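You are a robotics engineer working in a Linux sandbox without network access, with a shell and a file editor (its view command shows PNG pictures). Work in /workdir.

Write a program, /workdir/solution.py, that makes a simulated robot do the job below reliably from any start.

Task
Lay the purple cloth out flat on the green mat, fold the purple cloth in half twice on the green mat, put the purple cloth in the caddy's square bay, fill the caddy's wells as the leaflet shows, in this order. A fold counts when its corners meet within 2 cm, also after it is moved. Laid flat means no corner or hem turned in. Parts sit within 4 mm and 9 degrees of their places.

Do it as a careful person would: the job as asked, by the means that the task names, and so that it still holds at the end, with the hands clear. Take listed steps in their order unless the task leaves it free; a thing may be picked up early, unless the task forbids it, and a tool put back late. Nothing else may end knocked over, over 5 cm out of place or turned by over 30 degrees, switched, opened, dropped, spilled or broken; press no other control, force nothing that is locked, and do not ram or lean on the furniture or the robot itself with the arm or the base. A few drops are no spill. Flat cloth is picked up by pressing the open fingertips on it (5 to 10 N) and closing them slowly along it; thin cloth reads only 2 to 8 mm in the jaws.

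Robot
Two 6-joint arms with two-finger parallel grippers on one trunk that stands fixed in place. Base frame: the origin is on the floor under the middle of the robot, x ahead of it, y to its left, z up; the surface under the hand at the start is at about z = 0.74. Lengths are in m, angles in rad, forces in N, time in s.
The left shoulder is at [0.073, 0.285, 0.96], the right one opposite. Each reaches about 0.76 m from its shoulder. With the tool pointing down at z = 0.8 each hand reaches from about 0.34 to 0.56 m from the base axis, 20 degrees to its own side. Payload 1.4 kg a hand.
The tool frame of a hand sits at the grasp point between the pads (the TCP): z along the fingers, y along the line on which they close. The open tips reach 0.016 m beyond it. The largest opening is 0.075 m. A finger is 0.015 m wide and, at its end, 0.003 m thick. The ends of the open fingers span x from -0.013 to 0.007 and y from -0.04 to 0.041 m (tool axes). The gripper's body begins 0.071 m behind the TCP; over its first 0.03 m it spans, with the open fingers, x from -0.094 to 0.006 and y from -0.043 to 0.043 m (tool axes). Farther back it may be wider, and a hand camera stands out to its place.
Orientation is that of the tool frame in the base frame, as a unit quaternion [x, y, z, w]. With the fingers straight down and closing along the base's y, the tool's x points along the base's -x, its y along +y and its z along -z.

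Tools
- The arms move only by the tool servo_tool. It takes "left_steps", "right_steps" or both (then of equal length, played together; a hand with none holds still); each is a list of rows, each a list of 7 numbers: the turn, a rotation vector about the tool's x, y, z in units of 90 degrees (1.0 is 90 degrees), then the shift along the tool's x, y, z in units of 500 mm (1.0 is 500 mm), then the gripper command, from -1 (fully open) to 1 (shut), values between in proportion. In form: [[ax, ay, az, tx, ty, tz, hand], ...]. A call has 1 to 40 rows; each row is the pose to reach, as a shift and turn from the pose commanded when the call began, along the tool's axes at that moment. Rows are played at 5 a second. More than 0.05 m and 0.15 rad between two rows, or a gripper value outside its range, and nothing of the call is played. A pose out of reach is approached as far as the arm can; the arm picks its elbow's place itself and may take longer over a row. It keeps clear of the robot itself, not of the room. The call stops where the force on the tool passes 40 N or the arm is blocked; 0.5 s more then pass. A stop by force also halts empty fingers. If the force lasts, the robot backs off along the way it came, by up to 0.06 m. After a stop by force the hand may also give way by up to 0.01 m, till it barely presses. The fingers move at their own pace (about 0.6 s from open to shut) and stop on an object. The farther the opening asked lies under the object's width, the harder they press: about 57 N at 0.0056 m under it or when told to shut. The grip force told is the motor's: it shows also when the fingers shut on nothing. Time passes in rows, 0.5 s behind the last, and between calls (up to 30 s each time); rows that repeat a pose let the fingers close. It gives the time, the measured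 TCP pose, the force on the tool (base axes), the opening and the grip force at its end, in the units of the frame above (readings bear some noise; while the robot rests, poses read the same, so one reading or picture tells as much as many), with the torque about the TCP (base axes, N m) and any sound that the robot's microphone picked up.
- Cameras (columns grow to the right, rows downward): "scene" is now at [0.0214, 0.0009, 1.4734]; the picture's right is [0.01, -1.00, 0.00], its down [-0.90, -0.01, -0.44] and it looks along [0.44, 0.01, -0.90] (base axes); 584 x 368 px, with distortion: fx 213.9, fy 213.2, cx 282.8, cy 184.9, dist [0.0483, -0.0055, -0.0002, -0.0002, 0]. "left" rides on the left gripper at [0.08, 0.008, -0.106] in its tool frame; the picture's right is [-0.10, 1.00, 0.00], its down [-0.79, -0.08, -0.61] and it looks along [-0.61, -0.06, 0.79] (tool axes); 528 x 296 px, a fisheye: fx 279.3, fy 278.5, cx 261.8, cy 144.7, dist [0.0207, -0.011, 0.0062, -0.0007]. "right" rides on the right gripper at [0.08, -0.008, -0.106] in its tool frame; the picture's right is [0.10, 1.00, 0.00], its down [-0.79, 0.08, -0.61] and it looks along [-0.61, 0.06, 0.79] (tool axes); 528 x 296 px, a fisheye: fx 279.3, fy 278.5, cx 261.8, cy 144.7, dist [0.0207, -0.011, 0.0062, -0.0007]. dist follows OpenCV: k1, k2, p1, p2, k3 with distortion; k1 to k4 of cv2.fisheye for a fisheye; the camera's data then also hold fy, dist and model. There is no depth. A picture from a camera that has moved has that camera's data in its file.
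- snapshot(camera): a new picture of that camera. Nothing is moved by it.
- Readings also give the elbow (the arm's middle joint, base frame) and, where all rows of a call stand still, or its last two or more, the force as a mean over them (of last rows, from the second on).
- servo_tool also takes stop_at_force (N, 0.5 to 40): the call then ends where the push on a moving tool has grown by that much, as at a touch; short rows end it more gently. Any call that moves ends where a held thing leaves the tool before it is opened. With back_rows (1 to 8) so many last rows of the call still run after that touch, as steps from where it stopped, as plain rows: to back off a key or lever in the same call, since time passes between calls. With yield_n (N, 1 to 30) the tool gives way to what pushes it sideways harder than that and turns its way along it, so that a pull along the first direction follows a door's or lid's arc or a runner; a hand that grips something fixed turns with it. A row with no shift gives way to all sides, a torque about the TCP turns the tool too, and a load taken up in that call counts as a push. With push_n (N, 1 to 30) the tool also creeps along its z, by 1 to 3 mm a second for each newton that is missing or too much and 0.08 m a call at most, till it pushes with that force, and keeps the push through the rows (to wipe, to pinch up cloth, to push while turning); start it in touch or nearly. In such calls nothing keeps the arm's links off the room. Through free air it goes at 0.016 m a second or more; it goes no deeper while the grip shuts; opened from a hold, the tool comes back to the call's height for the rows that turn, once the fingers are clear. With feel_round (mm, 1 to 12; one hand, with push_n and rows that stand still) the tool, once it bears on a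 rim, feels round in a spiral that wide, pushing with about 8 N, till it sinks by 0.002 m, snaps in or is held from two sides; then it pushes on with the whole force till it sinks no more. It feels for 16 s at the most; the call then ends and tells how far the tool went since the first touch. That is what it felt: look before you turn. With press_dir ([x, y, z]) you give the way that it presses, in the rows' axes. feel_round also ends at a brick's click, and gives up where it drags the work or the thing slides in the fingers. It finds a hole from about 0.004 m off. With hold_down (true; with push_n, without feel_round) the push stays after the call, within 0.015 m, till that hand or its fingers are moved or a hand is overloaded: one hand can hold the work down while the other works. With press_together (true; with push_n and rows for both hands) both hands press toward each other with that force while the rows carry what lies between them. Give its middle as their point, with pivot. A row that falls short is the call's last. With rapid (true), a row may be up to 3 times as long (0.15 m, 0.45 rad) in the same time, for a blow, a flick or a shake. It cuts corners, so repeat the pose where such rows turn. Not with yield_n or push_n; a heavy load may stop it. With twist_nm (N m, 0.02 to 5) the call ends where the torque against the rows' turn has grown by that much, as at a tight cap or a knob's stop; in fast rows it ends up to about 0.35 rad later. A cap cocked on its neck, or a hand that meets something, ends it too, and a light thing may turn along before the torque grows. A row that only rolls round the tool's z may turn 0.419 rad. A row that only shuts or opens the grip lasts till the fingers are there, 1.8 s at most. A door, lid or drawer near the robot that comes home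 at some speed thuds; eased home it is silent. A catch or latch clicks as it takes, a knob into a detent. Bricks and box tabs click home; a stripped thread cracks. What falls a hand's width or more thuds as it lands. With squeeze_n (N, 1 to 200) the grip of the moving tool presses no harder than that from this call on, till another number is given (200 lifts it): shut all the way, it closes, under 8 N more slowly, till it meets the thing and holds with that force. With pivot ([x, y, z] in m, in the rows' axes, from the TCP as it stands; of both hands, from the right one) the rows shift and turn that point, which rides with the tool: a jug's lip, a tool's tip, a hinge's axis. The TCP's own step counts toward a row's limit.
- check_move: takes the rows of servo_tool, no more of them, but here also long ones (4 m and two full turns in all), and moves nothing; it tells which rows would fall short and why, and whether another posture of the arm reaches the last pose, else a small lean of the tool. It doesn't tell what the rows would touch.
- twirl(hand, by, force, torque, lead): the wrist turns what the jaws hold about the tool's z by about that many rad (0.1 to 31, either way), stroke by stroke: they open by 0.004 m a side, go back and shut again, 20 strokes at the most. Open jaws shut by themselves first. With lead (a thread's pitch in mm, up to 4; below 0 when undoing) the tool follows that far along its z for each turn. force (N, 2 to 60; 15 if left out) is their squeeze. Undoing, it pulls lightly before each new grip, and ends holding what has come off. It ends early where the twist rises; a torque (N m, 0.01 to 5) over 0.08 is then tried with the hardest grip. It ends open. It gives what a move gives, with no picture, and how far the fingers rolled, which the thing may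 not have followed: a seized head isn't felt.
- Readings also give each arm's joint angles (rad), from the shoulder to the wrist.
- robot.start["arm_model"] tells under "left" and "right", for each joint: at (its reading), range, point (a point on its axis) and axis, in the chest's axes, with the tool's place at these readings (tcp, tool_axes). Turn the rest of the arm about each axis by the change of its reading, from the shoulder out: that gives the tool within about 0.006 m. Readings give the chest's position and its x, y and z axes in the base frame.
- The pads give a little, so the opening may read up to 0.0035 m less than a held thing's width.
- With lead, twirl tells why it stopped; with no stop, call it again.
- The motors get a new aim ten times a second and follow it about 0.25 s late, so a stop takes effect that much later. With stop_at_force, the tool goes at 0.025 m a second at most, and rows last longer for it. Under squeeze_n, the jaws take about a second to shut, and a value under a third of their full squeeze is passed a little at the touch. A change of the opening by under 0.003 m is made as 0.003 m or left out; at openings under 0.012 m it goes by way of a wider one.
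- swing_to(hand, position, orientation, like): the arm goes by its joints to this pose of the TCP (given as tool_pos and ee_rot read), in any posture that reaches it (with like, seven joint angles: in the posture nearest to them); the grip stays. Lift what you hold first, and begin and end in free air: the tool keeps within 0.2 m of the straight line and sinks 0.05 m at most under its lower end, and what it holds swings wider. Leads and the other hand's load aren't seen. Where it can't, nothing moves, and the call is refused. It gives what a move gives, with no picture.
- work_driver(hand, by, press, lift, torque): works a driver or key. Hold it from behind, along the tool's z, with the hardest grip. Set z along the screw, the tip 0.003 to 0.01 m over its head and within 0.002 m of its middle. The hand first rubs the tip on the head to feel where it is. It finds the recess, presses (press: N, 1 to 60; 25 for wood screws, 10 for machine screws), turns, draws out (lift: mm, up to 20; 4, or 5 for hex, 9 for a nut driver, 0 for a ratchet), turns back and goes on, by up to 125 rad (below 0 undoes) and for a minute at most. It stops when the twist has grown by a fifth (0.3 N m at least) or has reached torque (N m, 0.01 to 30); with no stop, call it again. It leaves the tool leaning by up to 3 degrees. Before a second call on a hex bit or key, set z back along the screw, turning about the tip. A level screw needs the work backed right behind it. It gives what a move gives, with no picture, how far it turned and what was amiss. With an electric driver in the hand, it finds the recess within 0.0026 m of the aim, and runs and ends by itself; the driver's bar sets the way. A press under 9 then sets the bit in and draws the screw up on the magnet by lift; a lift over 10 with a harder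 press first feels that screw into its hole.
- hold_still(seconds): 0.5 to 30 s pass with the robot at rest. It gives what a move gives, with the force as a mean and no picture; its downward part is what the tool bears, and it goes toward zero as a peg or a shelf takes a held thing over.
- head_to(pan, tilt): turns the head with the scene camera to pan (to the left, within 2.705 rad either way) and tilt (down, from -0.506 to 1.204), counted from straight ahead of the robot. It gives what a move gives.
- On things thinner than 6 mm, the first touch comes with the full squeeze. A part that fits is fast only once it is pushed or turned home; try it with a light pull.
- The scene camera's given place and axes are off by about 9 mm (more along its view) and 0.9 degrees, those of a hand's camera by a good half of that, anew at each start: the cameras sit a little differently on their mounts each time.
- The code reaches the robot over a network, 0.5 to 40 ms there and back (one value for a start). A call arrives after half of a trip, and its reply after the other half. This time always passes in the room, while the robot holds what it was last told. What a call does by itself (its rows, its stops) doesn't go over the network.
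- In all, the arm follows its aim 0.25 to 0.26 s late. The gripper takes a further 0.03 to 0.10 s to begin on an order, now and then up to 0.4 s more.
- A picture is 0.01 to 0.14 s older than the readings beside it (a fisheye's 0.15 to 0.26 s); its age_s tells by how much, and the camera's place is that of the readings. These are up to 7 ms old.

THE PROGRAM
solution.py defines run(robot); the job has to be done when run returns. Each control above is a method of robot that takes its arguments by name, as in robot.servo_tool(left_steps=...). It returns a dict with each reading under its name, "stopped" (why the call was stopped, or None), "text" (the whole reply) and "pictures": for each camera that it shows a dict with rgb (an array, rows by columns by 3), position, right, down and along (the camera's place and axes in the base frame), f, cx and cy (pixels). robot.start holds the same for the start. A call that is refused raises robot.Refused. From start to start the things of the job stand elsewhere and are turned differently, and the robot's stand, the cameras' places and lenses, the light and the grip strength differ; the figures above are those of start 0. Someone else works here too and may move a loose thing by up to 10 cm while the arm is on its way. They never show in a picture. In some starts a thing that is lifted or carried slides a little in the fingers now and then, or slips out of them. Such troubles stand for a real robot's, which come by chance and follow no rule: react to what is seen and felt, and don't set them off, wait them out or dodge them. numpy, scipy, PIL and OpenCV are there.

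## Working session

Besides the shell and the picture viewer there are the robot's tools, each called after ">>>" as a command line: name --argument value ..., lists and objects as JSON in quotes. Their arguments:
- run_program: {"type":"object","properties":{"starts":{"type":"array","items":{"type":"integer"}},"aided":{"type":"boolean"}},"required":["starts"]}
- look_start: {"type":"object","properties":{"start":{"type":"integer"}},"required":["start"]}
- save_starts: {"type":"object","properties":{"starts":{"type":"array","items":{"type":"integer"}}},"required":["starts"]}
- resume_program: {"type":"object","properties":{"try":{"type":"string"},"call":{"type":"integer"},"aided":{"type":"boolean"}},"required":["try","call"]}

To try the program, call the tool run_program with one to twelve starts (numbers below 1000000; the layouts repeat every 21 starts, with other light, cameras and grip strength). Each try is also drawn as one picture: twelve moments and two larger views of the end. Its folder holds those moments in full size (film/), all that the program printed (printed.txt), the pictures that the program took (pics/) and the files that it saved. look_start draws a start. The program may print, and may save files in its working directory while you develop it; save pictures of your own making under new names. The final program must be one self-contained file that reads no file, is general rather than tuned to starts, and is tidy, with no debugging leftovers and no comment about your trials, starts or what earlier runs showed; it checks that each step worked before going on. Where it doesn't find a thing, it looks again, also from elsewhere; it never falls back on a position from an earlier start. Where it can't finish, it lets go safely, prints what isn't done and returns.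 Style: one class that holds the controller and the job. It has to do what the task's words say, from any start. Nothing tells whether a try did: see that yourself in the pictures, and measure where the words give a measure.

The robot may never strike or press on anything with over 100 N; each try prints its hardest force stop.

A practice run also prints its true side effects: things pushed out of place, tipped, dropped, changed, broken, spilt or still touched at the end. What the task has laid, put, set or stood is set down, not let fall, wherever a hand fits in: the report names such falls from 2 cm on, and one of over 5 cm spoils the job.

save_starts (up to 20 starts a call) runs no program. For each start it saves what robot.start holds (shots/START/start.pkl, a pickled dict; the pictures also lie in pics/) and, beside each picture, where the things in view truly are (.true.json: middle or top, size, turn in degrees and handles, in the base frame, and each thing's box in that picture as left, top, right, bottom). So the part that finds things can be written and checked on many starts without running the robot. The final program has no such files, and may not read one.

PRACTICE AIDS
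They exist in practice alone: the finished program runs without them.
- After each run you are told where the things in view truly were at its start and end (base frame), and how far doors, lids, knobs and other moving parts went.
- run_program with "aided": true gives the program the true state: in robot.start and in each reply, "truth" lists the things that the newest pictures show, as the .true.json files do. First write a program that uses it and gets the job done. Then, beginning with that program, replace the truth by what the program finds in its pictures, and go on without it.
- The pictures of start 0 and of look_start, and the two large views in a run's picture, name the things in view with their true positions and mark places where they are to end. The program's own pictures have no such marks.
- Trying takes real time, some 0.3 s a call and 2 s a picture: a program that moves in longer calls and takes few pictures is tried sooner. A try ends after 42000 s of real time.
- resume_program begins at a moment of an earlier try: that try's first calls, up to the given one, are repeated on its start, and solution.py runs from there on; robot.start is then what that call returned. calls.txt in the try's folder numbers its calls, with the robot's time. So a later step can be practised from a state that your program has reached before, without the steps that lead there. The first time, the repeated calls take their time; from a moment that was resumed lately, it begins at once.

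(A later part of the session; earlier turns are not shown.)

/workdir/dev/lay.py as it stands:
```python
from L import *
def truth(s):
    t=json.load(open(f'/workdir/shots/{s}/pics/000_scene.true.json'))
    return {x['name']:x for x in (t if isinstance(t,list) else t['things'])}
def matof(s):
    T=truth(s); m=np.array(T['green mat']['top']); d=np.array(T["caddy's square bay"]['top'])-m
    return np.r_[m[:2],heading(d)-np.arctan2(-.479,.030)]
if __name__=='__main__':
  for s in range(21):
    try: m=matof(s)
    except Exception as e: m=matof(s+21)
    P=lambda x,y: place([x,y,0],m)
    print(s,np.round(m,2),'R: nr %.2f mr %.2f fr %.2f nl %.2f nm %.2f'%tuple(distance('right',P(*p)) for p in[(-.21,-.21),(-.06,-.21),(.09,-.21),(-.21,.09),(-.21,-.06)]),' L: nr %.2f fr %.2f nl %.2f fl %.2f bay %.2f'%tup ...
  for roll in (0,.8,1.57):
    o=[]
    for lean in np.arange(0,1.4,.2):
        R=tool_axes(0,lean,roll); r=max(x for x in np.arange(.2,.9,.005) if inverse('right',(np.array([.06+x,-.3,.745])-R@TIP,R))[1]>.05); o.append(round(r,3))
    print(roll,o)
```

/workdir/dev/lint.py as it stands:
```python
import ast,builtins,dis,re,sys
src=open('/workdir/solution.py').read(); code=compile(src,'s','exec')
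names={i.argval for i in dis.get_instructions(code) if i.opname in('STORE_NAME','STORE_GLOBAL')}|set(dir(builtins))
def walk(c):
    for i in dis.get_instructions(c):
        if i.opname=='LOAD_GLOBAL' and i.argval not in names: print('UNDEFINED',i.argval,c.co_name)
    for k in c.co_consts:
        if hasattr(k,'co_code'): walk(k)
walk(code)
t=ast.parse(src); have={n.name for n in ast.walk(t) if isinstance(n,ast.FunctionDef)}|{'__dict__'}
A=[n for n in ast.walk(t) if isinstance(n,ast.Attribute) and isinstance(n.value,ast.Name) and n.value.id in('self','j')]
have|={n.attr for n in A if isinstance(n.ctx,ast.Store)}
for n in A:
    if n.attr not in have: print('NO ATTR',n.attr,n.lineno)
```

```bash
cd /workdir && cat src/p0_head.py && cat src/p4_cloth.py
```

```text
"""Lay the purple cloth flat, fold it twice, stow it in the caddy and fill the caddy's wells.

The green mat anchors the frame in which everything is measured. Each hand picture is
registered on the edges of the mat and the caddy, and these registrations keep a model of
each arm's errors up to date, so that all goals can be given as true poses.
"""
from collections import namedtuple
from contextlib import contextmanager, suppress
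from functools import lru_cache
from itertools import combinations, product
from types import SimpleNamespace

import cv2
import numpy as np
from scipy.optimize import least_squares
from scipy.spatial.distance import cdist
from scipy.spatial.transform import Rotation

# ---- The robot -------------------------------------------------------------------------
SIDE = {"left": 1, "right": -1}
JOINT_RANGE = np.array([[-2.583, 3.019], [-1.536, 2.059], [0.035, 3.054],
                        [-1.536, 1.536], [0.035, 3.107], [-2.059, 2.059]])
JOINT_LAG = np.array([0.005, 0.016, 0.012, 0.007, 0.007, 0.006])
MOST_ROLL = 1.92
UPPER_ARM, FOREARM, WRIST_DROP = 0.264, np.array([0.245, 0.0, 0.06]), 0.074
WRIST_TO_TCP = np.array([0.0439, 0.0, 0.1663])
DOWN = np.diag([-1.0, 1.0, -1.0])
UP = np.array([0.0, 0.0, 1.0])
FULL_OPENING = 0.075
TIP = np.array([0.0, 0.0, 0.016])
# Outline of the finger on the +y side as the hand camera sees it; y counts from its pad.
FINGER = np.array([[0.0082, 0.0221, -0.0532], [0.0072, 0.0071, -0.0141], [0.0054, 0.0033, 0.016],
                   [0.0046, 0.0007, 0.016], [-0.0052, 0.0006, 0.016], [-0.0166, 0.0003, 0.0004],
                   [-0.0393, 0.0008, -0.0276]])
# Balls round the wrist, the gripper, its camera and its fingers: place in the tool frame and radius.
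HAND_BALLS = np.array([[-0.045, 0, -0.167, 0.055], [-0.042, 0, -0.068, 0.08], [0.082, 0, -0.118, 0.04], [-0.017, 0, -0.003, 0.052]])
SHOULDER_PLATE = ([-1, -0.42, 0.8], [0.146, 0.42, 0.845])
# Spread of an arm's errors: joint zeros, sag of joints 2 to 5, base place and tilt, tool place and tilt.
ARM_SPREAD = np.array([0.02, 0.03, 0.03, 0.04, 0.04, 0.04, 0.003, 0.003, 0.015, 0.015,
                       0.02, 0.02, 0.01, 0.012, 0.015, 0.02, 0.002, 0.002, 0.003, 0.007, 0.007, 0.007])

# ---- The things of the job -------------------------------------------------------------
TABLE_Z, MAT_Z, MAT_HALF = 0.74, 0.741, 0.22
# The caddy's own frame: x away from the robot, y from the wells towards the square bay.
CADDY_HALF = np.array([0.0965, 0.1575])
BAY_MIDDLE, BAY_HALF, BAY_Z, WALL_Z = np.array([0.0, 0.061]), 0.0925, 0.745, 0.77
BLOCK_Z, WELL_Z = 0.766, 0.746
WELLS = np.array([[-0.060, -0.0665, 0.026], [0.002, -0.0665, 0.023], [0.060, -0.0665, 0.020],
                  [-0.068, -0.1265, 0.012], [-0.027, -0.1265, 0.014], [0.018, -0.1265, 0.016],
                  [0.066, -0.1265, 0.018]])
# The hands keep out of the room behind the caddy, where the leaflet leans.
LEAFLET_ROOM = ([0.135, -0.3, 0], [1, 0.3, 1.02])
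# The parts in the leaflet's order. For shares of the height, `profile` gives the share of the radius, `band` the
# edges of a label, and `looks` the logarithms of red and blue over green and the brightness beside the table's.
Part = namedtuple("Part", "name step well radius height profile band looks")
TIN = (0, 0.91), (0.04, 0.97), (0.72, 0.97), (0.74, 1), (0.96, 1), (1, 0.94)
BOTTLE = (0, 0.9), (0.02, 1), (0.72, 1), (0.82, 0.58), (0.98, 0.58), (1, 0.52)
BRUSH = (0, 0.88), (0.02, 1), (0.6, 1), (0.62, 0.93), (0.74, 0.86), (0.98, 0.98), (1, 0.9)
PARTS = (
    Part("chrome paste tin", 1, 1, 0.022, 0.040, TIN, (), ((0.4, 0.7, 0, 0.22), (0.7, 0.8, 0, 0.22), (1, 0.75, 0.03, 0.5))),
    Part("wax tin", 1, 0, 0.025, 0.040, TIN, (), ((0.4, 0.17, -0.4, 0.28), (0.7, 0.17, -0.45, 0.28), (1, 0.17, -0.35, 0.62))),
    Part("alloy polish bottle", 2, 2, 0.019, 0.085, BOTTLE, (0.46, 0.6),
         ((0.12, 0, -0.02, 0.55), (0.36, 0, -0.02, 0.67), (0.53, 0, -0.02, 0.34), (0.68, 0, 0, 0.75), (0.9, 0, 0, 0.85), (1, 0, 0, 1.3))),
    Part("spoke brush", 3, 4, 0.013, 0.075, BRUSH, (0.61, 0.74),
         ((0.15, 0.22, -0.36, 0.33), (0.48, 0.22, -0.36, 0.36), (0.88, 0.04, -0.03, 0.2), (1, 0.06, -0.04, 0.34))),
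    Part("touch-up paint bottle", 3, 3, 0.011, 0.060, BOTTLE, (0.44, 0.7),
         ((0.15, 0, -0.03, 0.22), (0.56, 0, 0, 0.55), (0.85, 0, 0, 0.2), (1, 0, 0, 0.33))),
    Part("saddle soap bottle", 4, 6, 0.017, 0.080, BOTTLE, (0.24, 0.41),
         ((0.12, -0.3, -0.22, 0.27), (0.32, -0.05, -0.05, 0.5), (0.52, -0.4, -0.28, 0.3), (0.68, -0.4, -0.28, 0.32),
          (0.9, -0.48, -0.32, 0.3), (1, -0.4, -0.26, 0.52))),
    Part("visor spray bottle", 4, 5, 0.015, 0.090, BOTTLE, (0.24, 0.4),
         ((0.12, -0.22, 0.33, 0.3), (0.32, -0.03, 0.05, 0.55), (0.52, -0.28, 0.42, 0.36), (0.68, -0.3, 0.44, 0.37),
          (0.9, -0.4, 0.52, 0.33), (1, -0.3, 0.46, 0.54))))
CLOTH_SIDE, CLOTH_Z, STRIP_Z, STACK_Z, RAISED_Z = 0.30, 0.745, 0.747, 0.755, 0.763
# A part is tilted by this angle as it enters its well.
DIP = 0.13
# The least x at which an upright hand can pinch a hem beside the robot's shoulder plate.
NEAREST_CORNER = (0.28, 0.32, 0.39, 0.45), (0.22, 0.25, 0.25, 0.215)
# In a bite at the cloth's edge, the outer fingertip comes down this far beside it.
OUTSIDE = 0.011
CORNER_BITE, STRIP_BITE = 0.021, 0.029
# A bite at a corner takes up this much of the cloth's length.
PLEAT = {"left": 0.0105, "right": 0.018}
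# A hand that leans outwards as it bites keeps the side hem taut once it has straightened up.
BITE_LEAN = {"left": 0.1, "right": -0.45}
SPLAY = 0.1
# In the second fold, the fingers take the end of the strip this far from its corners.
STRIP_GRIP = 0.062
STACK_BITE, STACK_TILT, STOW_OPENING = 0.027, 0.15, 0.046
# For a short and a long way to the bay, the folded cloth arrives straight if drawn this far from its edge's middle.
STOW_ASIDE = (0.3, 0.45), (0.001, -0.006)
# It trails as if it ran on an axle this far behind the fingers.
TOWED_LENGTH = 0.1
# In the first fold, the hands start to lay the hanging cloth down this far before the middle of its place.
STRIP_START = 0.155
# A corner of the cloth's outline as seen from `eye`; `share` tells how much of a disc round it is cloth.
Corner = namedtuple("Corner", "point outward share eye")


class Trouble(Exception):
    """A step did not work out."""


    # ---- Handling the cloth ------------------------------------------------------------
    def survey_cloth(self):
        """The cloth's outline as the head sees it with the hands out of the way."""
        self.park()
        for pan in (0.0, 0.5, -0.5):
            shape = cloth_shape(self.scene(pan), self.mat, np.arange(-0.36, 0.36, 0.002),
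                                np.arange(-0.72, 0.4, 0.002), CLOTH_Z)
            if shape is not None and shape.area > 0.005:
                return shape
        raise Trouble("the purple cloth is not to be seen")

    def hover(self, goals, opening, rise=0.06):
        """Brings the hands over their poses from above."""
        self.rise(*goals, z=0.86)
        self.swing({hand: self.reach(hand, at_height(tip, 0.9), axes) for hand, (tip, axes) in goals.items()},
                   dict.fromkeys(goals, opening))
        self.follow({hand: [(tip + rise * UP, axes)] for hand, (tip, axes) in goals.items()}, adapt=True)

    def touch_down(self, goals, force, clear):
        """Lines the fingertips up `clear` over their poses, and sets them down with this force."""
        above = {hand: (tip + clear * UP, axes) for hand, (tip, axes) in goals.items()}
        self.follow({hand: [pose] for hand, pose in above.items()}, 0.012)
        self.settle({hand: pose[0] for hand, pose in above.items()}, 0.002)
        self.follow({hand: [pose] for hand, pose in goals.items()}, 0.01)
        if force:
            self.press(goals, force)

    def plan_bite(self, hand, edge, closing, depth, tilt, flipped, best_lean=0.0):
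        """The pose with one fingertip beside the cloth's edge and the other this deep on it, leaning only sideways."""
        options = []
        for lean, swivel in product(np.arange(-0.8, 0.96, 0.05), (0, 0.15, -0.15, 0.3, -0.3)):
            axes = jaw_axes(closing + swivel, tilt, lean, flipped)
            inner = at_height(edge + depth * towards(closing), MAT_Z + 0.005 * abs(axes[2, 0]) + np.tan(tilt) * (depth + OUTSIDE) / 2)
            options.append((abs(lean - best_lean) + 1.5 * abs(swivel), [(inner - (depth + OUTSIDE) / 2 * towards(closing + swivel), axes)]))
        return self.choose(hand, options, (depth + OUTSIDE) / np.cos(tilt))[0][0]

    def bite(self, goals, closing, depth, lead=0.012, tilting=0.0):
        """Pins the cloth with the inner fingertips and slowly brings the outer ones up to them. Gives the pinned spots.

        The soft arms are led into the cloth by `lead`, so that the outer fingertips slide and the inner ones stay.
        `tilting` keeps the outer fingertips down against the give of the wrists.
        """
        self.grip(dict.fromkeys(goals, depth + OUTSIDE))
        self.touch_down(goals, 7.0, 0.018)
        pinned = {}
        for _ in range(3):
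            shares = np.r_[np.linspace(0, 1, 2 + int(max(map(self.width, goals)) / 0.007)), 1]
            commands = {}
            for hand in goals:
                tip, axes = self.pose(hand)
                slide = self.width(hand) / 2 * axes[:, 1] * np.sign(axes[:, 1] @ towards(closing))
                pinned.setdefault(hand, tip + slide)
                point, axes, _ = forward(hand, self.command[hand])
                tilted = turn(tilting * towards(closing - np.pi / 2)) @ axes
                point = point + (axes - tilted) @ TIP + lead * towards(closing)
                commands[hand] = [inverse(hand, (point + share * slide * [1, 1, 0], tilted))[0] for share in shares]
            if self.play(commands, {hand: self.width(hand) * (1 - shares) for hand in goals}, squeeze_n=20):
                break
            self.opening.update({hand: self.width(hand) for hand in goals})
            self.press(goals)
        self.grip(dict.fromkeys(goals, 0.0), squeeze_n=200)
        return pinned

    def left_behind(self, hand, edge, closing, depth):
        """Whether a layer of the cloth still lies on the mat between `edge` and this depth."""
        view = self.look(hand)
        pixels = project(view, grid((*edge[:2], closing), np.linspace(depth / 2, depth, 8), np.linspace(-0.008, 0.008, 5), CLOTH_Z))
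        return (sample(view.purple, pixels) * (1 - sample(view.hidden, pixels, 1))).mean() > 0.4

    def holds_cloth(self, hand):
        return self.opening[hand] == 0 and self.width(hand) > 0.0008

    def carry(self, routes, step=0.02):
        done = self.follow(routes, step, adapt=True)
        if not all(self.holds_cloth(hand) for hand in routes):
            raise Trouble("the cloth slipped out of the fingers")
        if not done and any(np.linalg.norm(self.pose(hand)[0] - route[-1][0]) > 0.04 for hand, route in routes.items()):
            raise Trouble("an arm was held up while it carried the cloth")

    def put_down_cloth(self):
        """Lays whatever the hands still hold of the cloth out on the mat and lets go."""
        holding = [hand for hand in SIDE if self.holds_cloth(hand)]
        empty = [hand for hand in SIDE if hand not in holding]
        if empty:
            self.grip({hand: max(0.03, self.opening[hand]) for hand in empty})
            self.park(*empty)
        if holding:
            routes = {}
            for hand in holding:
                tip, axes = self.pose(hand)
                y = 0.12 * SIDE[hand] * (len(holding) - 1)
                stops = [[0.1, y, tip[2]], [-0.12, y, 0.765]] if tip[2] > 0.82 else [local(at_height(tip, 0.76), self.sheet)]
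                routes[hand] = [(place(stop, self.sheet), axes) for stop in stops]
            self.follow(routes, 0.02, adapt=True)
            self.grip({hand: 0.03 for hand in holding}, 3)
            self.park(*holding)

    @contextmanager
    def handling_cloth(self):
        """Frees the hands if the step within fails, so that another can be tried."""
        try:
            yield
        except Trouble as trouble:
            print(f"Trying again, as {trouble}.")
            self.put_down_cloth()

    # ---- Laying the cloth flat ---------------------------------------------------------
    def touchdown(self, sheet):
        """The farthest place (x and y in `sheet`) from which the hands can start to draw the hanging cloth down."""
        spots = np.array(list(product(np.arange(0, 0.221, 0.005), (0, -0.02, -0.04, 0.02, 0.04), [0])))
        fine = local(place(spots, sheet), self.mat)[:, 0] < np.where(spots[:, 1] < 0, 0.19, 0.235)
        for hand, side in SIDE.items():
            fine &= np.linalg.norm((place(spots + [0.018, 0.138 * side, 0], sheet) - arm_base(hand))[:, :2], axis=1) < 0.775
        return spots[np.argmax(fine + np.minimum(spots[:, 0], 0.19) + 0.1 * spots[:, 0] - 0.3 * np.abs(spots[:, 1])), :2]

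    def best_place(self, half, strains):
        """The frame on the mat, for a cloth of these half sides, at which the strains that it gives are least."""
        frames = [np.r_[place([x, y, 0], self.mat)[:2], self.mat[2] + yaw]
                  for x, y, yaw in product(np.linspace(-0.11, 0.11, 21), np.linspace(-0.055, 0.055, 11), np.linspace(-0.3, 0.3, 7))
                  if (np.abs(about_z(yaw)[:2, :2]) @ half + np.abs([x, y])).max() < MAT_HALF - 0.0145]
        return min(frames, key=lambda frame: np.sum(np.maximum(strains(frame), 0) ** 2) + 0.05 * np.sum((frame - self.mat) ** 2))

    def sheet_strains(self, frame):
        """What makes it hard for the arms to lay the open cloth here, and to take it up again."""
        near = {hand: place([-0.15, 0.15 * side, 0], frame) for hand, side in SIDE.items()}
        run_up, aside = self.touchdown(frame)
        return [0.21 - run_up, 8 * (0.17 - run_up), 0.5 * abs(aside), distance("right", near["right"]) - 0.48,
                *(weight * (least - point[0]) for point in near.values() for weight, least in ((0.4, 0.3), (8, 0.2)))]

    def strip_strains(self, frame):
        """What makes it hard for the arms to lay the cloth here in the first fold, and to fold it again."""
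        start = place([[-STRIP_START, -0.15, 0], [-STRIP_START, 0.15, 0]], frame)
        return [10 * (0.195 - start[:, 0].min()), 5 * (-0.24 - local(start, self.mat)[:, 0].min()),
                2 * (distance("left", place([0, -0.14, 0], frame)) - 0.43), distance("right", place([0, -0.14, 0], frame)) - 0.55]

    def lies_open(self, shape):
        """Whether the cloth lies in one layer, with its near hem stretched out."""
        seen = cloth_box(shape, self.sheet[2])[2]
        return shape.area > 0.82 * CLOTH_SIDE ** 2 and np.linalg.norm(seen[1] - seen[0]) > 0.9 * CLOTH_SIDE

    def lies_flat(self, shape):
        corners = cloth_box(shape, self.sheet[2])[2]
        sides = np.linalg.norm(corners - np.roll(corners, 1, 0), axis=1)
        diagonals = np.linalg.norm(corners[:2] - corners[2:], axis=1) / np.sqrt(2)
< truncated lines 249-366 >
...t, frame), jaw_axes(frame[2], tilt, SPLAY * SIDE[hand], flipped))
                         for x, z, tilt, *y in stations] for hand, (spot, flipped) in hold.items()}
        self.carry(routes)
        return {hand: route[-1][0] for hand, route in routes.items()}

    def make_room(self, pivot):
        """Leans the left hand, and swings its corner about the hem's other end, till the right arm can pass."""
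        tip, axes = self.pose("left")
        line = towards(bearing("right", pivot))
        share = np.clip((0.21 - (tip - pivot) @ np.cross(UP, line)) / 0.08, 0, 1)
        if share > 0.2:
            goal = at_height(pivot + about_z(-0.16 * share) @ (tip - pivot) * 0.98, tip[2] + 0.03)
            self.carry({"left": [(tip + 0.025 * UP, axes), (goal, turn(-0.4 * share * line) @ axes)]})

    def take_free_hem(self, hem):
        """Takes the crumpled cloth by the ends of one hem. Gives how the hands hold it, and the hem's frame."""
        facing, hold, corners = heading(hem["left"].point - hem["right"].point) - np.pi / 2, {}, {}
        for hand in SIDE:
            offset, *hold[hand] = self.take_corner(hand, hem[hand], facing)
            if hand == "left":
                self.make_room(hem["right"].point)
            corners[hand] = self.pose(hand)[0] - offset
        return hold, hem_frame(corners)

    def take_near_hem(self, shape):
        """Takes the open cloth by its near corners. Gives how the hands hold it, and the hem's frame."""
        seen = cloth_box(self.draw_away(shape), self.sheet[2])[2]
        corners = {"right": seen[0], "left": seen[1]}
        facing = hem_frame(corners)[2]
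        flips = {hand: better_flipped(hand, (corners[hand], facing)) for hand in SIDE}

        def bites():
            return {hand: self.plan_bite(hand, corners[hand] - 0.011 * towards(facing + side * np.pi / 2),
                                         facing, CORNER_BITE, 0.1, flips[hand], BITE_LEAN[hand]) for hand, side in SIDE.items()}

        self.hover(bites(), FULL_OPENING)
        corners = {hand: corner_near(self.look(hand), corners[hand], towards(facing + side * 0.75 * np.pi)).point
                   for hand, side in SIDE.items()}
        pinned = self.bite(bites(), facing, CORNER_BITE, 0.005)
        if not all(self.holds_cloth(hand) and self.width(hand) < 0.01 for hand in SIDE):
            raise Trouble("a corner of the cloth was missed or bunched up")
        spots = {hand: hem_spot(hand, pinned[hand] - corners[hand], facing) * [0, 1, 0] + [PLEAT[hand], 0, 0] for hand in SIDE}
        return {hand: (spots[hand], flips[hand]) for hand in SIDE}, hem_frame(corners)

    def spread(self, hold, start):
        """Lifts the cloth by one hem till it hangs open, and draws it down onto the mat."""
        sheet = self.sheet
        start[2] = sheet[2] + wrap(start[2] - sheet[2])
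        for gone, turned, z, tilt in ((0.15, 0.15, 0.86, 0.1), (0.5, 0.55, 0.97, 0.4), (1, 1, 1.07, 0.4)):
            self.carry_hem(hold, start + (sheet - start) * [gone, gone, turned], [(0, z, tilt)], 0.005)
        run_up, aside = self.touchdown(sheet)
        self.carry_hem(hold, sheet, [(run_up, 1.045, 0.8, aside)])
        self.reply = self.robot.hold_still(seconds=1.0)
        righting = np.interp(place([-0.15, -0.15, 0], sheet)[0], (0.26, 0.3), (0.6, 0.4))
        tips = self.carry_hem(hold, sheet, [(run_up - share * (run_up + 0.146), z, 0.8 - righting * share, aside * max(1 - share / 0.8, 0))
                                            for share, z in ((0.3, 0.995), (0.57, 0.94), (0.79, 0.87), (0.92, 0.81), (1, 0.753))])
        self.settle({hand: tip + 0.008 * SIDE[hand] * towards(sheet[2] + np.pi / 2) for hand, tip in tips.items()}, 0.003, 1)
        self.grip({hand: 0.03 for hand in SIDE}, 3)

    # ---- Folding and stowing -----------------------------------------------------------
    def fold_first(self, hold, start):
        """Lifts the near hem, lays the hanging cloth down from its other hem and brings the hems together."""
        strip = self.best_place([0.085, 0.155], self.strip_strains)
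        frame = np.r_[place([-STRIP_START, 0, 0], strip)[:2], strip[2]]
        self.carry_hem(hold, start, [(0, 0.8, 0.3)], 0.003)
        self.carry_hem(hold, frame, [(0.11, 1.05, 0.3), (0, 1.045, 0.3)])
        self.reply = self.robot.hold_still(seconds=1.0)
        self.carry_hem(hold, frame, [(0.115, 0.99, 0.2), (0.225, 0.935, 0.2), (0.235, 0.89, 0.2), (0.17, 0.86, 0.3)])
        hem = hem_frame({hand: outer_corner(self.look(hand), place([0.06, 0.15 * side, CLOTH_Z], frame), frame[2], side)
                         for hand, side in SIDE.items()})
        # The upper layer is laid to the left by half of what it gains as the inner one of the next fold.
        hold = {hand: (spot + [0, 0.0105, 0], flipped) for hand, (spot, flipped) in hold.items()}
        stations = (0.165, 0.875, 0.25), (0.115, 0.848, 0.3), (0.068, 0.818, 0.4), (0.025, 0.778, 0.4), (0, 0.758, 0.4)
        self.settle(self.carry_hem(hold, hem, stations), 0.002, 2)
        self.grip({hand: 0.025 for hand in SIDE}, 2)
        self.folds = 1

    def bite_strip(self, hand, shape):
        """Takes both layers at the strip's right end. Gives the bitten edge, the pinned spot, the near corners and the flip."""
        strip, _, seen = cloth_box(shape, self.mat[2])
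        closing, ends = strip[2] + np.pi / 2, {}
        flipped = better_flipped(hand, ((seen[0] + seen[3]) / 2, closing), ((seen[1] + seen[2]) / 2, closing))
        for end, corner in (("left", seen[1]), ("right", seen[0])):
            self.hover({hand: (corner - 0.005 * towards(strip[2]), jaw_axes(closing, 0, 0, flipped))}, FULL_OPENING, rise=0.08)
            ends[end] = outer_corner(self.look(hand), at_height(corner, STRIP_Z), strip[2], SIDE[end])
        closing = heading(ends["left"] - ends["right"])
        edge = at_height(ends["right"] + STRIP_GRIP * towards(closing - np.pi / 2), CLOTH_Z)
        self.follow({hand: [(edge + 0.05 * UP, jaw_axes(closing, 0.1, 0, flipped))]}, adapt=True)
        edge = edge_near(self.look(hand), edge, closing)
        pose = self.plan_bite(hand, edge, closing, STRIP_BITE, 0.12, flipped)
        return edge, self.bite({hand: pose}, closing, STRIP_BITE, 0.021, 0.1)[hand], ends, flipped

    def tow_strip(self, hand, raised, end, move):
        """Draws the strip along by its raised end. Gives the frame of its other end, moved as that is seen to move."""
        (tip, axes), outlines = raised, []
        taut = tip - 0.066 * towards(end[2] + np.pi / 2) - 0.045 * UP
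        for moved, route in ((0, []), (move, [(taut, axes), (taut + move, axes)])):
            self.carry({hand: route + [(tip + moved, about_z(0.3) @ axes)]}, 0.015)
            outlines.append(cloth_near(self.look(hand), place([0.075, -0.03, STRIP_Z], end) + moved, 0.13).edge)
        before = local(outlines[0], end)
        before = before[before[:, 1] > -0.06]
        return least_squares(lambda frame: cdist(place(before, frame), outlines[1]).min(1), end + move,
                             loss="soft_l1", f_scale=0.001, x_scale=[0.01, 0.01, 0.1]).x

    def plan_strip_move(self, strip):
        """The move over the mat that brings the strip's middle as near to the right arm as it needs it."""
        crease = place([[0, 0, 0], [0.08, 0, 0], [0.16, 0, 0]], strip)
        moves = [about_z(strip[2]) @ [-slope * length, -length, 0] for slope, length in product((0, 0.1, 0.2), np.arange(0.04, 0.25, 0.005))]
        moves = [move for move in moves if (local(crease + move, self.mat)[:, :2] + MAT_HALF > [0.022, 0.018]).all()]
        return min([np.zeros(3)] + moves, key=lambda move: max(distance("right", crease[1] + move), 0.54) + 0.3 * np.linalg.norm(move))

    def fold_second(self, shape):
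        """Lays the strip's right end over onto its left end, where the right hand will reach the fold."""
        hand = "left"
        edge, start, ends, flipped = self.bite_strip(hand, shape)
        strip = hem_frame(ends)
        end = np.r_[ends["left"][:2], strip[2]]
        # The strip is as much longer than the cloth as its layers are out of step.
        surplus = np.clip(np.linalg.norm(ends["left"] - ends["right"]) - CLOTH_SIDE, 0, 0.014)
        first, span = local(start, end), 0.003 - 1.3 * surplus - 2 * local(start, strip)[1]

        def route():
            # It ends sideways, which draws the drooping corners out to their full length.
            return [(place(first + [aside, share * span, height], end), jaw_axes(end[2] + np.pi / 2, tilt, 0, flipped))
                    for aside, share, height, tilt in ((0, 0, 0.008, 0.1), (0, 0.135, 0.065, 0.1), (0, 0.31, 0.118, -0.05),
                                                       (0, 0.55, 0.134, -0.4), (-0.008, 0.8, 0.1, -0.85), (-0.026, 0.97, 0.055, -1.1),
                                                       (-0.013, 1.025, 0.026, -1.1), (0.001, 1.032, 0.018, -1.1))]

        self.lift_layers(hand, route()[:3], edge, strip[2] + np.pi / 2, 0.024)
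        move = self.plan_strip_move(strip)
        if move.any():
            end = self.tow_strip(hand, route()[2], end, move)
        self.folds = 2
        self.carry({hand: route()[3:]})
        self.settle({hand: route()[-1][0]}, 0.002, 2)
        self.slip_out(hand, 0.03)

    def slip_out(self, hand, opening):
        """Lets go of the cloth and draws the fingers back along themselves."""
        self.grip({hand: opening}, 3)
        tip, axes = self.pose(hand)
        self.follow({hand: [(tip - 0.04 * axes[:, 2], axes)]}, 0.015, adapt=True)

    def lift_layers(self, hand, route, edge, closing, depth):
        """Lifts the pinched layers along `route`, and lays them back if one of them stays on the mat."""
        self.carry({hand: route[1:]})
        if self.left_behind(hand, edge, closing, depth):
            self.carry({hand: route[-2::-1]})
            self.grip({hand: 0.03}, 3)
            raise Trouble("the fingers missed a layer of the cloth")

    def plan_towing(self, hand, middle, closing, depth=STACK_BITE):
        """The pose in which the hand takes the folded cloth's edge near its middle, and a route that keeps that edge level."""
        bay = np.r_[place(at_height(BAY_MIDDLE, 0), self.caddy)[:2], self.caddy[2]]
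        aside = np.interp(local(middle, bay)[1], *STOW_ASIDE)
        if hand == "left":
            end, oversteer, heights = [-0.07, 0.225, 0], 0, ((0.225, 0.26), (0.76, 0.768))
        else:
            end, oversteer = [0, -0.054, 0], 0.5 * (distance(hand, bay) < 0.6)
            heights = (-0.055, -0.025, 0.03, 0.13, 0.255), (0.77, 0.8, 0.822, 0.825, 0.772)
        lean = np.interp(max(distance(hand, middle), distance(hand, place(end, bay))), (0.45, 0.61), (0, 0.55))
        flipped = better_flipped(hand, (middle, closing), (place(end, bay), bay[2] + np.pi / 2))
        edge, goal = middle + aside * towards(closing - np.pi / 2), np.add(end, [aside, 0, 0])
        pose = self.plan_bite(hand, edge, closing, depth, STACK_TILT, flipped, lean)
        square = about_z(-closing - wrap(heading(pose[1][:, 1]) - closing, np.pi)) @ pose[1]
        grips = [(abs(roll) + tilt + 25 * lift, lift, about_x(roll) @ about_y(tilt) @ square)
                 for roll, tilt, lift in product(np.arange(-0.8, 0.81, 0.04), (-0.1, 0.05, 0.2, 0.35), (0, 0.006, 0.012, 0.018))]
        return pose, [self.choose(hand, [(cost, [(place([x, y, np.interp(y, *heights) + lift], bay), about_z(bay[2] + trailing) @ axes)])
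                                         for cost, lift, axes in grips], STOW_OPENING, room=(-1, 0.008))[0][0]
                      for x, y, trailing in towing_track(local(edge + depth * towards(closing), bay), closing - bay[2], goal, oversteer)]

    def stow(self, shape):
        """Draws the folded cloth by its closed edge into the bay, or first to where the right hand reaches it."""
        stack, size, _ = cloth_box(shape, self.mat[2])
        edge = place([0, -size[1] / 2, STACK_Z], stack)
        hand = "left"
        with suppress(Trouble):
            self.plan_towing("right", edge, stack[2] + np.pi / 2)
            hand = "right"
        self.swing({hand: self.viewpoint(hand, edge, 0.28)}, {hand: FULL_OPENING})
        seen = cloth_box(cloth_near(self.look(hand), at_height(stack, STACK_Z), 0.15), stack[2])[2]
        edge, closing = (seen[0] + seen[3]) / 2, heading(seen[3] - seen[0]) + np.pi / 2
        depth = STACK_BITE
        for tries_left in (2, 1, 0):
            self.hover({hand: self.plan_towing(hand, edge, closing, depth)[0]}, FULL_OPENING)
            pose, route = self.plan_towing(hand, edge_near(self.look(hand), edge, closing), closing, depth)
            pinned = self.bite({hand: pose}, closing, depth, 0.018)[hand]
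            # Jaws that hold fewer or more than the four layers would draw them apart.
            if 0.0058 < self.width(hand) < 0.0105 or not tries_left:
                break
            depth += 0.005 * np.sign(0.008 - self.width(hand))
            self.slip_out(hand, 0.03)
        self.carry({hand: [(at_height(pinned, 0.765), pose[1])] + route}, 0.015)
        self.settle({hand: route[-1][0]}, 0.003, 1)
        self.slip_out(hand, STOW_OPENING)

    def looks_folded(self, shape):
        """Whether the outline is that of the cloth after the folds that were made."""
        size = cloth_box(shape, self.mat[2])[1]
        return (self.folds > 0 and np.abs(size - [0.165, 0.3 if self.folds == 1 else 0.165]).max() < 0.035
                and shape.area > (0.9 - 0.1 * self.folds) * size.prod())

    def lies_in_bay(self, shape):
        return np.abs(local(shape.middle, self.caddy)[:2] - BAY_MIDDLE).max() < 0.03

    def lay_flat(self):
        """Spreads the cloth till it is seen to lie flat on the mat. Gives its outline."""
        for _ in range(7):
            shape = self.survey_cloth()
            if self.lies_flat(shape):
                return shape
            with self.handling_cloth():
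                self.spread(*self.take_near_hem(shape) if self.lies_open(shape) else self.take_free_hem(self.choose_hem(shape)))
        raise Trouble("the cloth could not be laid flat")

    def pack_cloth(self):
        """Lays, folds and stows the cloth, each time going on from the state in which it is seen."""
        shape = self.lay_flat()
        for _ in range(10):
            if self.folds == 2 and self.lies_in_bay(shape):
                return
            if not self.looks_folded(shape):
                self.folds = 0
                if not self.lies_open(shape):
                    shape = self.lay_flat()
            with self.handling_cloth():
                if self.folds == 0:
                    self.fold_first(*self.take_near_hem(shape))
                elif self.folds == 1:
                    self.fold_second(shape)
                else:
                    self.stow(shape)
            shape = self.survey_cloth()
        raise Trouble("the cloth could not be folded and stowed")
```

```bash
cd /workdir && cat mk.sh d4.sh && cat src/p6_job.py && ls
```

```text
#!/bin/bash
# usage: mk.sh [experiment file]
cd /workdir
if [ -n "$1" ]; then cat src/p*.py dev/devtools.py "$@" > solution.py; else cat src/p*.py src/tail.py > solution.py; fi
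python3 -m py_compile solution.py
python3 dev/lint.py
#!/bin/bash
cd /workdir; python3 - "$@" <<'Q'
import sys,glob,os,re
for d in sorted(glob.glob('runs/%s_start*'%sys.argv[1])):
    L=[l.strip() for l in open(d+'/dbg.txt').read().replace('the ','').split('\n') if l.strip() and not re.match(r'cad|WRONG|MARK|[ns]\d|w\d\.\d/\d\.\d$|@\d+ open 1.0 s\d+$|tow|[lr]-?\d\.\d$',l)]
    print(d.split('start')[1]+'L%d'%(int(d.split('start')[1])%21),';'.join(L)[:int(sys.argv[2]) if len(sys.argv)>2 else 900])
Q
date +%T

    # ---- The job -----------------------------------------------------------------------
    def get_bearings(self):
        self.park()
        self.find_mat()
        for hand in SIDE:
            self.calibrate(hand)
            self.park(hand)
        self.survey_table()
        self.sheet = self.best_place([CLOTH_SIDE / 2] * 2, self.sheet_strains)

    def let_go(self):
        """Sets down whatever the hands still hold, and takes them out of the way."""
        for part in list(self.held):
            tip, axes = self.carrying_pose(part, spot_under(part, self.poses[part]), self.pose("right")[1])
            self.rise("right")
            self.follow({"right": [(at_height(tip, 0.9), axes), (tip, axes)]}, 0.015, adapt=True)
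            self.release_part(part)
        self.put_down_cloth()

    def work(self):
        """Does the steps in their order, and says which of them are not done."""
        steps = [(self.get_bearings, "finding the things"), (self.pack_cloth, "folding and stowing the cloth"),
                 (self.fill_wells, "filling the wells")]
        try:
            while steps:
                steps[0][0]()
                del steps[0]
        except (Trouble, self.robot.Refused) as trouble:
            print(f"Not done: {', '.join(name for _, name in steps)} ({trouble}).")
        with suppress(Trouble, self.robot.Refused):
            self.let_go()
__pycache__
d2.sh
d3.sh
d4.sh
dbg.sh
dd.sh
dev
mk.sh
pics
runs
safe_169.py
shots
solution.py
src
start0
view
```

```bash
cd /workdir && sed -n 165,290p src/p4_cloth.py
```

```text
            self.grip({hand: 0.025}, 2)
            shape = self.survey_cloth()
        return shape

    def choose_hem(self, shape):
        """The corners, for the right and the left hand, that most likely end one free hem."""
        options = []
        for pair in combinations(shape.corners, 2):
            right, left = sorted(pair, key=lambda corner: corner.point @ towards(self.mat[2] + 2.0))
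            length = np.linalg.norm(right.point - left.point)
            if abs(length / CLOTH_SIDE - 0.96) < 0.1 and max(distance("right", right.point), distance("left", left.point)) < 0.72:
                shadow = hem_shadow(shape.view, right.point, left.point)
                height = RAISED_Z if shadow > 0.28 else CLOTH_Z
                options.append((shadow - 2 * (right.share + left.share),
                                {"right": corner_at(right, height), "left": corner_at(left, height)}))
        if not options:
            raise Trouble("no free hem of the cloth is to be seen")
        return max(options, key=lambda option: option[0])[1]

    def inspect_corner(self, hand, corner):
        """The corner as the hand sees it from over the cloth, where it stands out against the table."""
        sight = towards(heading(corner.point - corner.eye)) + 0.7 * corner.outward
        roll = np.clip(wrap(heading(sight) - bearing(hand, corner.point)), -1.4, 1.4)
        self.rise(hand)
        self.swing({hand: self.viewpoint(hand, corner.point, 0.24, roll)}, {hand: FULL_OPENING})
        return corner_near(self.look(hand), corner.point, corner.outward).point

    def plan_scoop(self, hand, point, inward, flipped):
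        """The fingertips' way for slipping one finger under a raised corner."""
        options = []
        for swivel, tilt, lean, flip in product((0, -0.25, -0.5, 0.25), (0.7, 0.55, 0.85, 1.0), np.arange(-0.6, 0.61, 0.15), (0, 1)):
            way, end = towards(inward + swivel), point + (0.025 - 0.008 * abs(lean)) * towards(inward) + 0.01 * abs(lean) * UP
            axes = jaw_axes(inward + swivel, tilt, lean, flip)
            middle = 0.015 * axes[:, 1] * np.sign(axes[:, 1] @ way)
            poses = [(end - back * way + lift * UP + middle, axes) for back, lift in
                     ((0.036, 0.012), (0.036, -0.01), (0.008, -0.01), (0.006, 0.001))]
            room = self.clearance(poses[1], 0.03)[1]
            options.append((np.hypot(swivel, tilt - 0.7) + 2.5 * abs(lean) + 60 * max(0.015 - room, 0) + (flip != flipped), poses, flip))
        return self.choose(hand, options, 0.03, room=(-1, 0.002))

    def plan_nip(self, hand, tip, closing, flipped):
        """The most upright pose in which the hand can come down on `tip`."""
        options = []
        for swivel, lean, aside, flip in product((0, 0.2, -0.2, 0.4, -0.4), np.arange(0, 1.1, 0.05), (0, 0.5, -0.5, 1, -1), (0, 1)):
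            axes = turn(lean * towards(bearing(hand, tip) + aside - np.pi / 2)) @ jaw_axes(closing + swivel, 0, 0, flip)
            options.append((abs(swivel) + lean + abs(axes[2, 1]) + 0.3 * (flip != flipped), [(tip, axes), (tip + 0.05 * UP, axes)], flip))
        return self.choose(hand, options, 0.04)

    def scoop_corner(self, hand, poses):
        """Slips one finger under a corner that lies on other layers, higher or lower till the jaws hold that layer alone."""
        self.hover({hand: poses[0]}, 0.03, rise=0.03)
        self.look(hand)
        lift = 0
        for _ in range(3):
            self.follow({hand: poses[:1]}, 0.012)
            self.settle({hand: poses[0][0]}, 0.002)
            self.follow({hand: [(tip + lift * UP, axes) for tip, axes in poses[1:]]}, 0.006)
            self.grip({hand: 0.0}, 4, squeeze_n=200)
            if self.holds_cloth(hand) and self.width(hand) < 0.004:
                return
            lift += 0.005 if self.holds_cloth(hand) else -0.004
            self.grip({hand: 0.03}, 3)
        self.follow({hand: poses[:1]}, 0.012)

    def nip_corner(self, hand, pose, raised):
        """Takes a corner from above, with the fingers centred on the cloth's tip if that stands up."""
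        tip, axes = pose
        self.hover({hand: pose}, 0.042)
        view, offsets = self.look(hand), np.outer(np.arange(-0.03, 0.031, 0.001), unit(axes[:, 1] * [1, 1, 0]))
        across = sample(view.purple, project(view, tip + 0.01 * UP + offsets))
        if across.sum() < 6:
            raise Trouble("a corner of the cloth is not where it was expected")
        tip = tip + raised * across @ offsets / across.sum()
        self.touch_down({hand: (tip, axes)}, 0 if raised else 7.0, 0.028)
        self.grip({hand: 0.0}, 4, squeeze_n=200)

    def take_corner(self, hand, corner, facing):
        """Takes hold of a hem's corner. Gives the fingertips' offset from it, their spot on the hem and the hand's flip."""
        inward, closing, drawn_in = {"left": (-1.2, 0.2, 0.024), "right": (0.7, 0.5, -0.01)}[hand]
        point = self.inspect_corner(hand, corner)
        raised = point[2] > CLOTH_Z + 0.005
        flipped = better_flipped(hand, (point, facing + closing), (place([-0.13, 0.14 * SIDE[hand], 0], self.sheet), self.sheet[2]))
        if raised and hand == "right":
            with suppress(Trouble):
                poses, flipped = self.plan_scoop(hand, point, facing + closing, flipped)
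                self.scoop_corner(hand, poses)
                offset = self.pose(hand)[0] - point
        if not self.holds_cloth(hand):
            offset = (0.012 if raised else 0.017) * towards(facing + inward)
            tip = at_height(point + offset, RAISED_Z - 0.016 if raised else MAT_Z)
            poses, flipped = self.plan_nip(hand, tip, facing + closing, flipped)
            self.nip_corner(hand, poses[0], raised)
        if not self.holds_cloth(hand):
            raise Trouble(f"the {hand} hand missed its corner of the cloth")
        return offset, hem_spot(hand, offset + drawn_in * towards(facing), facing), flipped

    def carry_hem(self, hold, frame, stations, slack=-0.001):
        """Carries the hem's middle through stations: x and z in `frame`, the hands' tilt, and y if it is not 0."""
        routes = {hand: [(place([x, sum(y) - slack * SIDE[hand], z] + spot, frame), jaw_axes(frame[2], tilt, SPLAY * SIDE[hand], flipped))
                         for x, z, tilt, *y in stations] for hand, (spot, flipped) in hold.items()}
        self.carry(routes)
        return {hand: route[-1][0] for hand, route in routes.items()}

    def make_room(self, pivot):
        """Leans the left hand, and swings its corner about the hem's other end, till the right arm can pass."""
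        tip, axes = self.pose("left")
        line = towards(bearing("right", pivot))
        share = np.clip((0.21 - (tip - pivot) @ np.cross(UP, line)) / 0.08, 0, 1)
        if share > 0.2:
            goal = at_height(pivot + about_z(-0.16 * share) @ (tip - pivot) * 0.98, tip[2] + 0.03)
            self.carry({"left": [(tip + 0.025 * UP, axes), (goal, turn(-0.4 * share * line) @ axes)]})

    def take_free_hem(self, hem):
        """Takes the crumpled cloth by the ends of one hem. Gives how the hands hold it, and the hem's frame."""
        facing, hold, corners = heading(hem["left"].point - hem["right"].point) - np.pi / 2, {}, {}
        for hand in SIDE:
            offset, *hold[hand] = self.take_corner(hand, hem[hand], facing)
            if hand == "left":
                self.make_room(hem["right"].point)
            corners[hand] = self.pose(hand)[0] - offset
        return hold, hem_frame(corners)

    def take_near_hem(self, shape):
        """Takes the open cloth by its near corners. Gives how the hands hold it, and the hem's frame."""
        seen = cloth_box(self.draw_away(shape), self.sheet[2])[2]
        corners = {"right": seen[0], "left": seen[1]}
```

```bash
cd /workdir && python3 dev/t106.py '211_*' '210_*' '208_*' 2>&1 | tail -45; cat dev/t106.py; cat dev/variant.txt; cat dev/e65.py
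```

```text
run L tow len CD AB | A1 B1 w | A B D
[[211   1   0 301 301 295 -14  11  -2   5   6  -2   7   1   5   6  -1]
 [211  15   1 304 300 296   3  10  -1   6   8   6  11   2   5   5  -7]
 [211  16   1 304 300 296  -3  10  -3   6   7  -5   2  -1   3   7  -6]
 [211   2   1 304 301 295  -3  11  -4   5   6   6  13  -4   6   4  -3]
 [211  10   1 306 299 295   2  11  -2   6   8   3   4  -3   8   7   7]
 [211   8   1 306 300 296   8  12  -3   8   8  13  10  -3   8   9   9]
 [211  17   1 306 300 296   1  13  -2   9   8   6   1  -3   5   4 -10]
 [211  20   0 307 301 295  -2  14  -1  10   8   1   1   0   6   5  -2]
 [211  14   1 307 299 297   2  13   2  11   5   6   7  10  13   7   2]
 [211  13   0 308 300 295  -1  13  -2   8   7   2   2   4   8   6   0]
 [211   4   1 308 300 291  -8  20   1  10   6  -5  -2   0  12   4   7]
 [211  11   0 308 298 297  -7  14   2  13   8  -5   3   2  13   5   4]]
from lay import *
import re
R=[]
for d in sorted(sum([glob.glob('/workdir/runs/'+p) for p in sys.argv[1].split(',')],[])):
    t=open(d+'/dbg.txt').read(); m=re.findall(r'^@(\d+) A(\S+)/(\S+) B(\S+)/(\S+)\nw([\d.]+)\n(tow)?(?:.*\n)??@(\d+) A(\S+)/(\S+) B(\S+)/(\S+) D(\S+)/(\S+)',t,re.M)
    if not m: continue
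    m=m[0]; s=int(d.split('start')[1])%21
    try: tm=matof(s)
    except Exception: tm=matof(s+21)
    E=[e for e in load(d) if e.get('tag','').startswith('bite_strip')]; c=[x for x in E[0]['truth'] if x['name']=='purple cloth'][0]; T=place(local(c['own_corners'],tm),E[0]['mat']); f=heading(T[2]-T[3])-np.pi/2
    l=outer_corner(vw(E[0]),at_height(T[1],STRIP_Z),f,1); r=outer_corner(vw(E[1]),at_height(T[3],STRIP_Z),f,-1)
    R.append([int(d[14:17]),s,bool(m[6]),1e3*np.linalg.norm(l-r),1e3*np.linalg.norm(T[2]-T[3]),1e3*np.linalg.norm(T[1]-T[0]),*map(float,m[1:6]),*map(float,m[8:])])
R=np.array(R); np.save('f2.npy',R); np.set_printoptions(precision=1); builtins.print('run L tow len CD AB | A1 B1 w | A B D'); builtins.print(np.round(R[np.argsort(R[:,3])]).astype(int))
[dict(at=('208_start329',147),G=dict(SPLIT=1))]
def step(j,t):
    j.snapshot('scene'); T=TT(j); T=T-T[2]
    if t: d=np.round(1e3*(T-j.T9)@about_z(j.mat[2])).astype(int); D(t,*['%d/%d'%tuple(d[i,:2]) for i in(0,1,3)])
    j.T9=T
hook('bite',before=lambda j,*a: j.folds==2 and step(j,''),after=lambda j,*a: j.folds==2 and step(j,'b'))
hook('slip_out',before=lambda j,h,o: o==STOW_OPENING and step(j,'t'))
```

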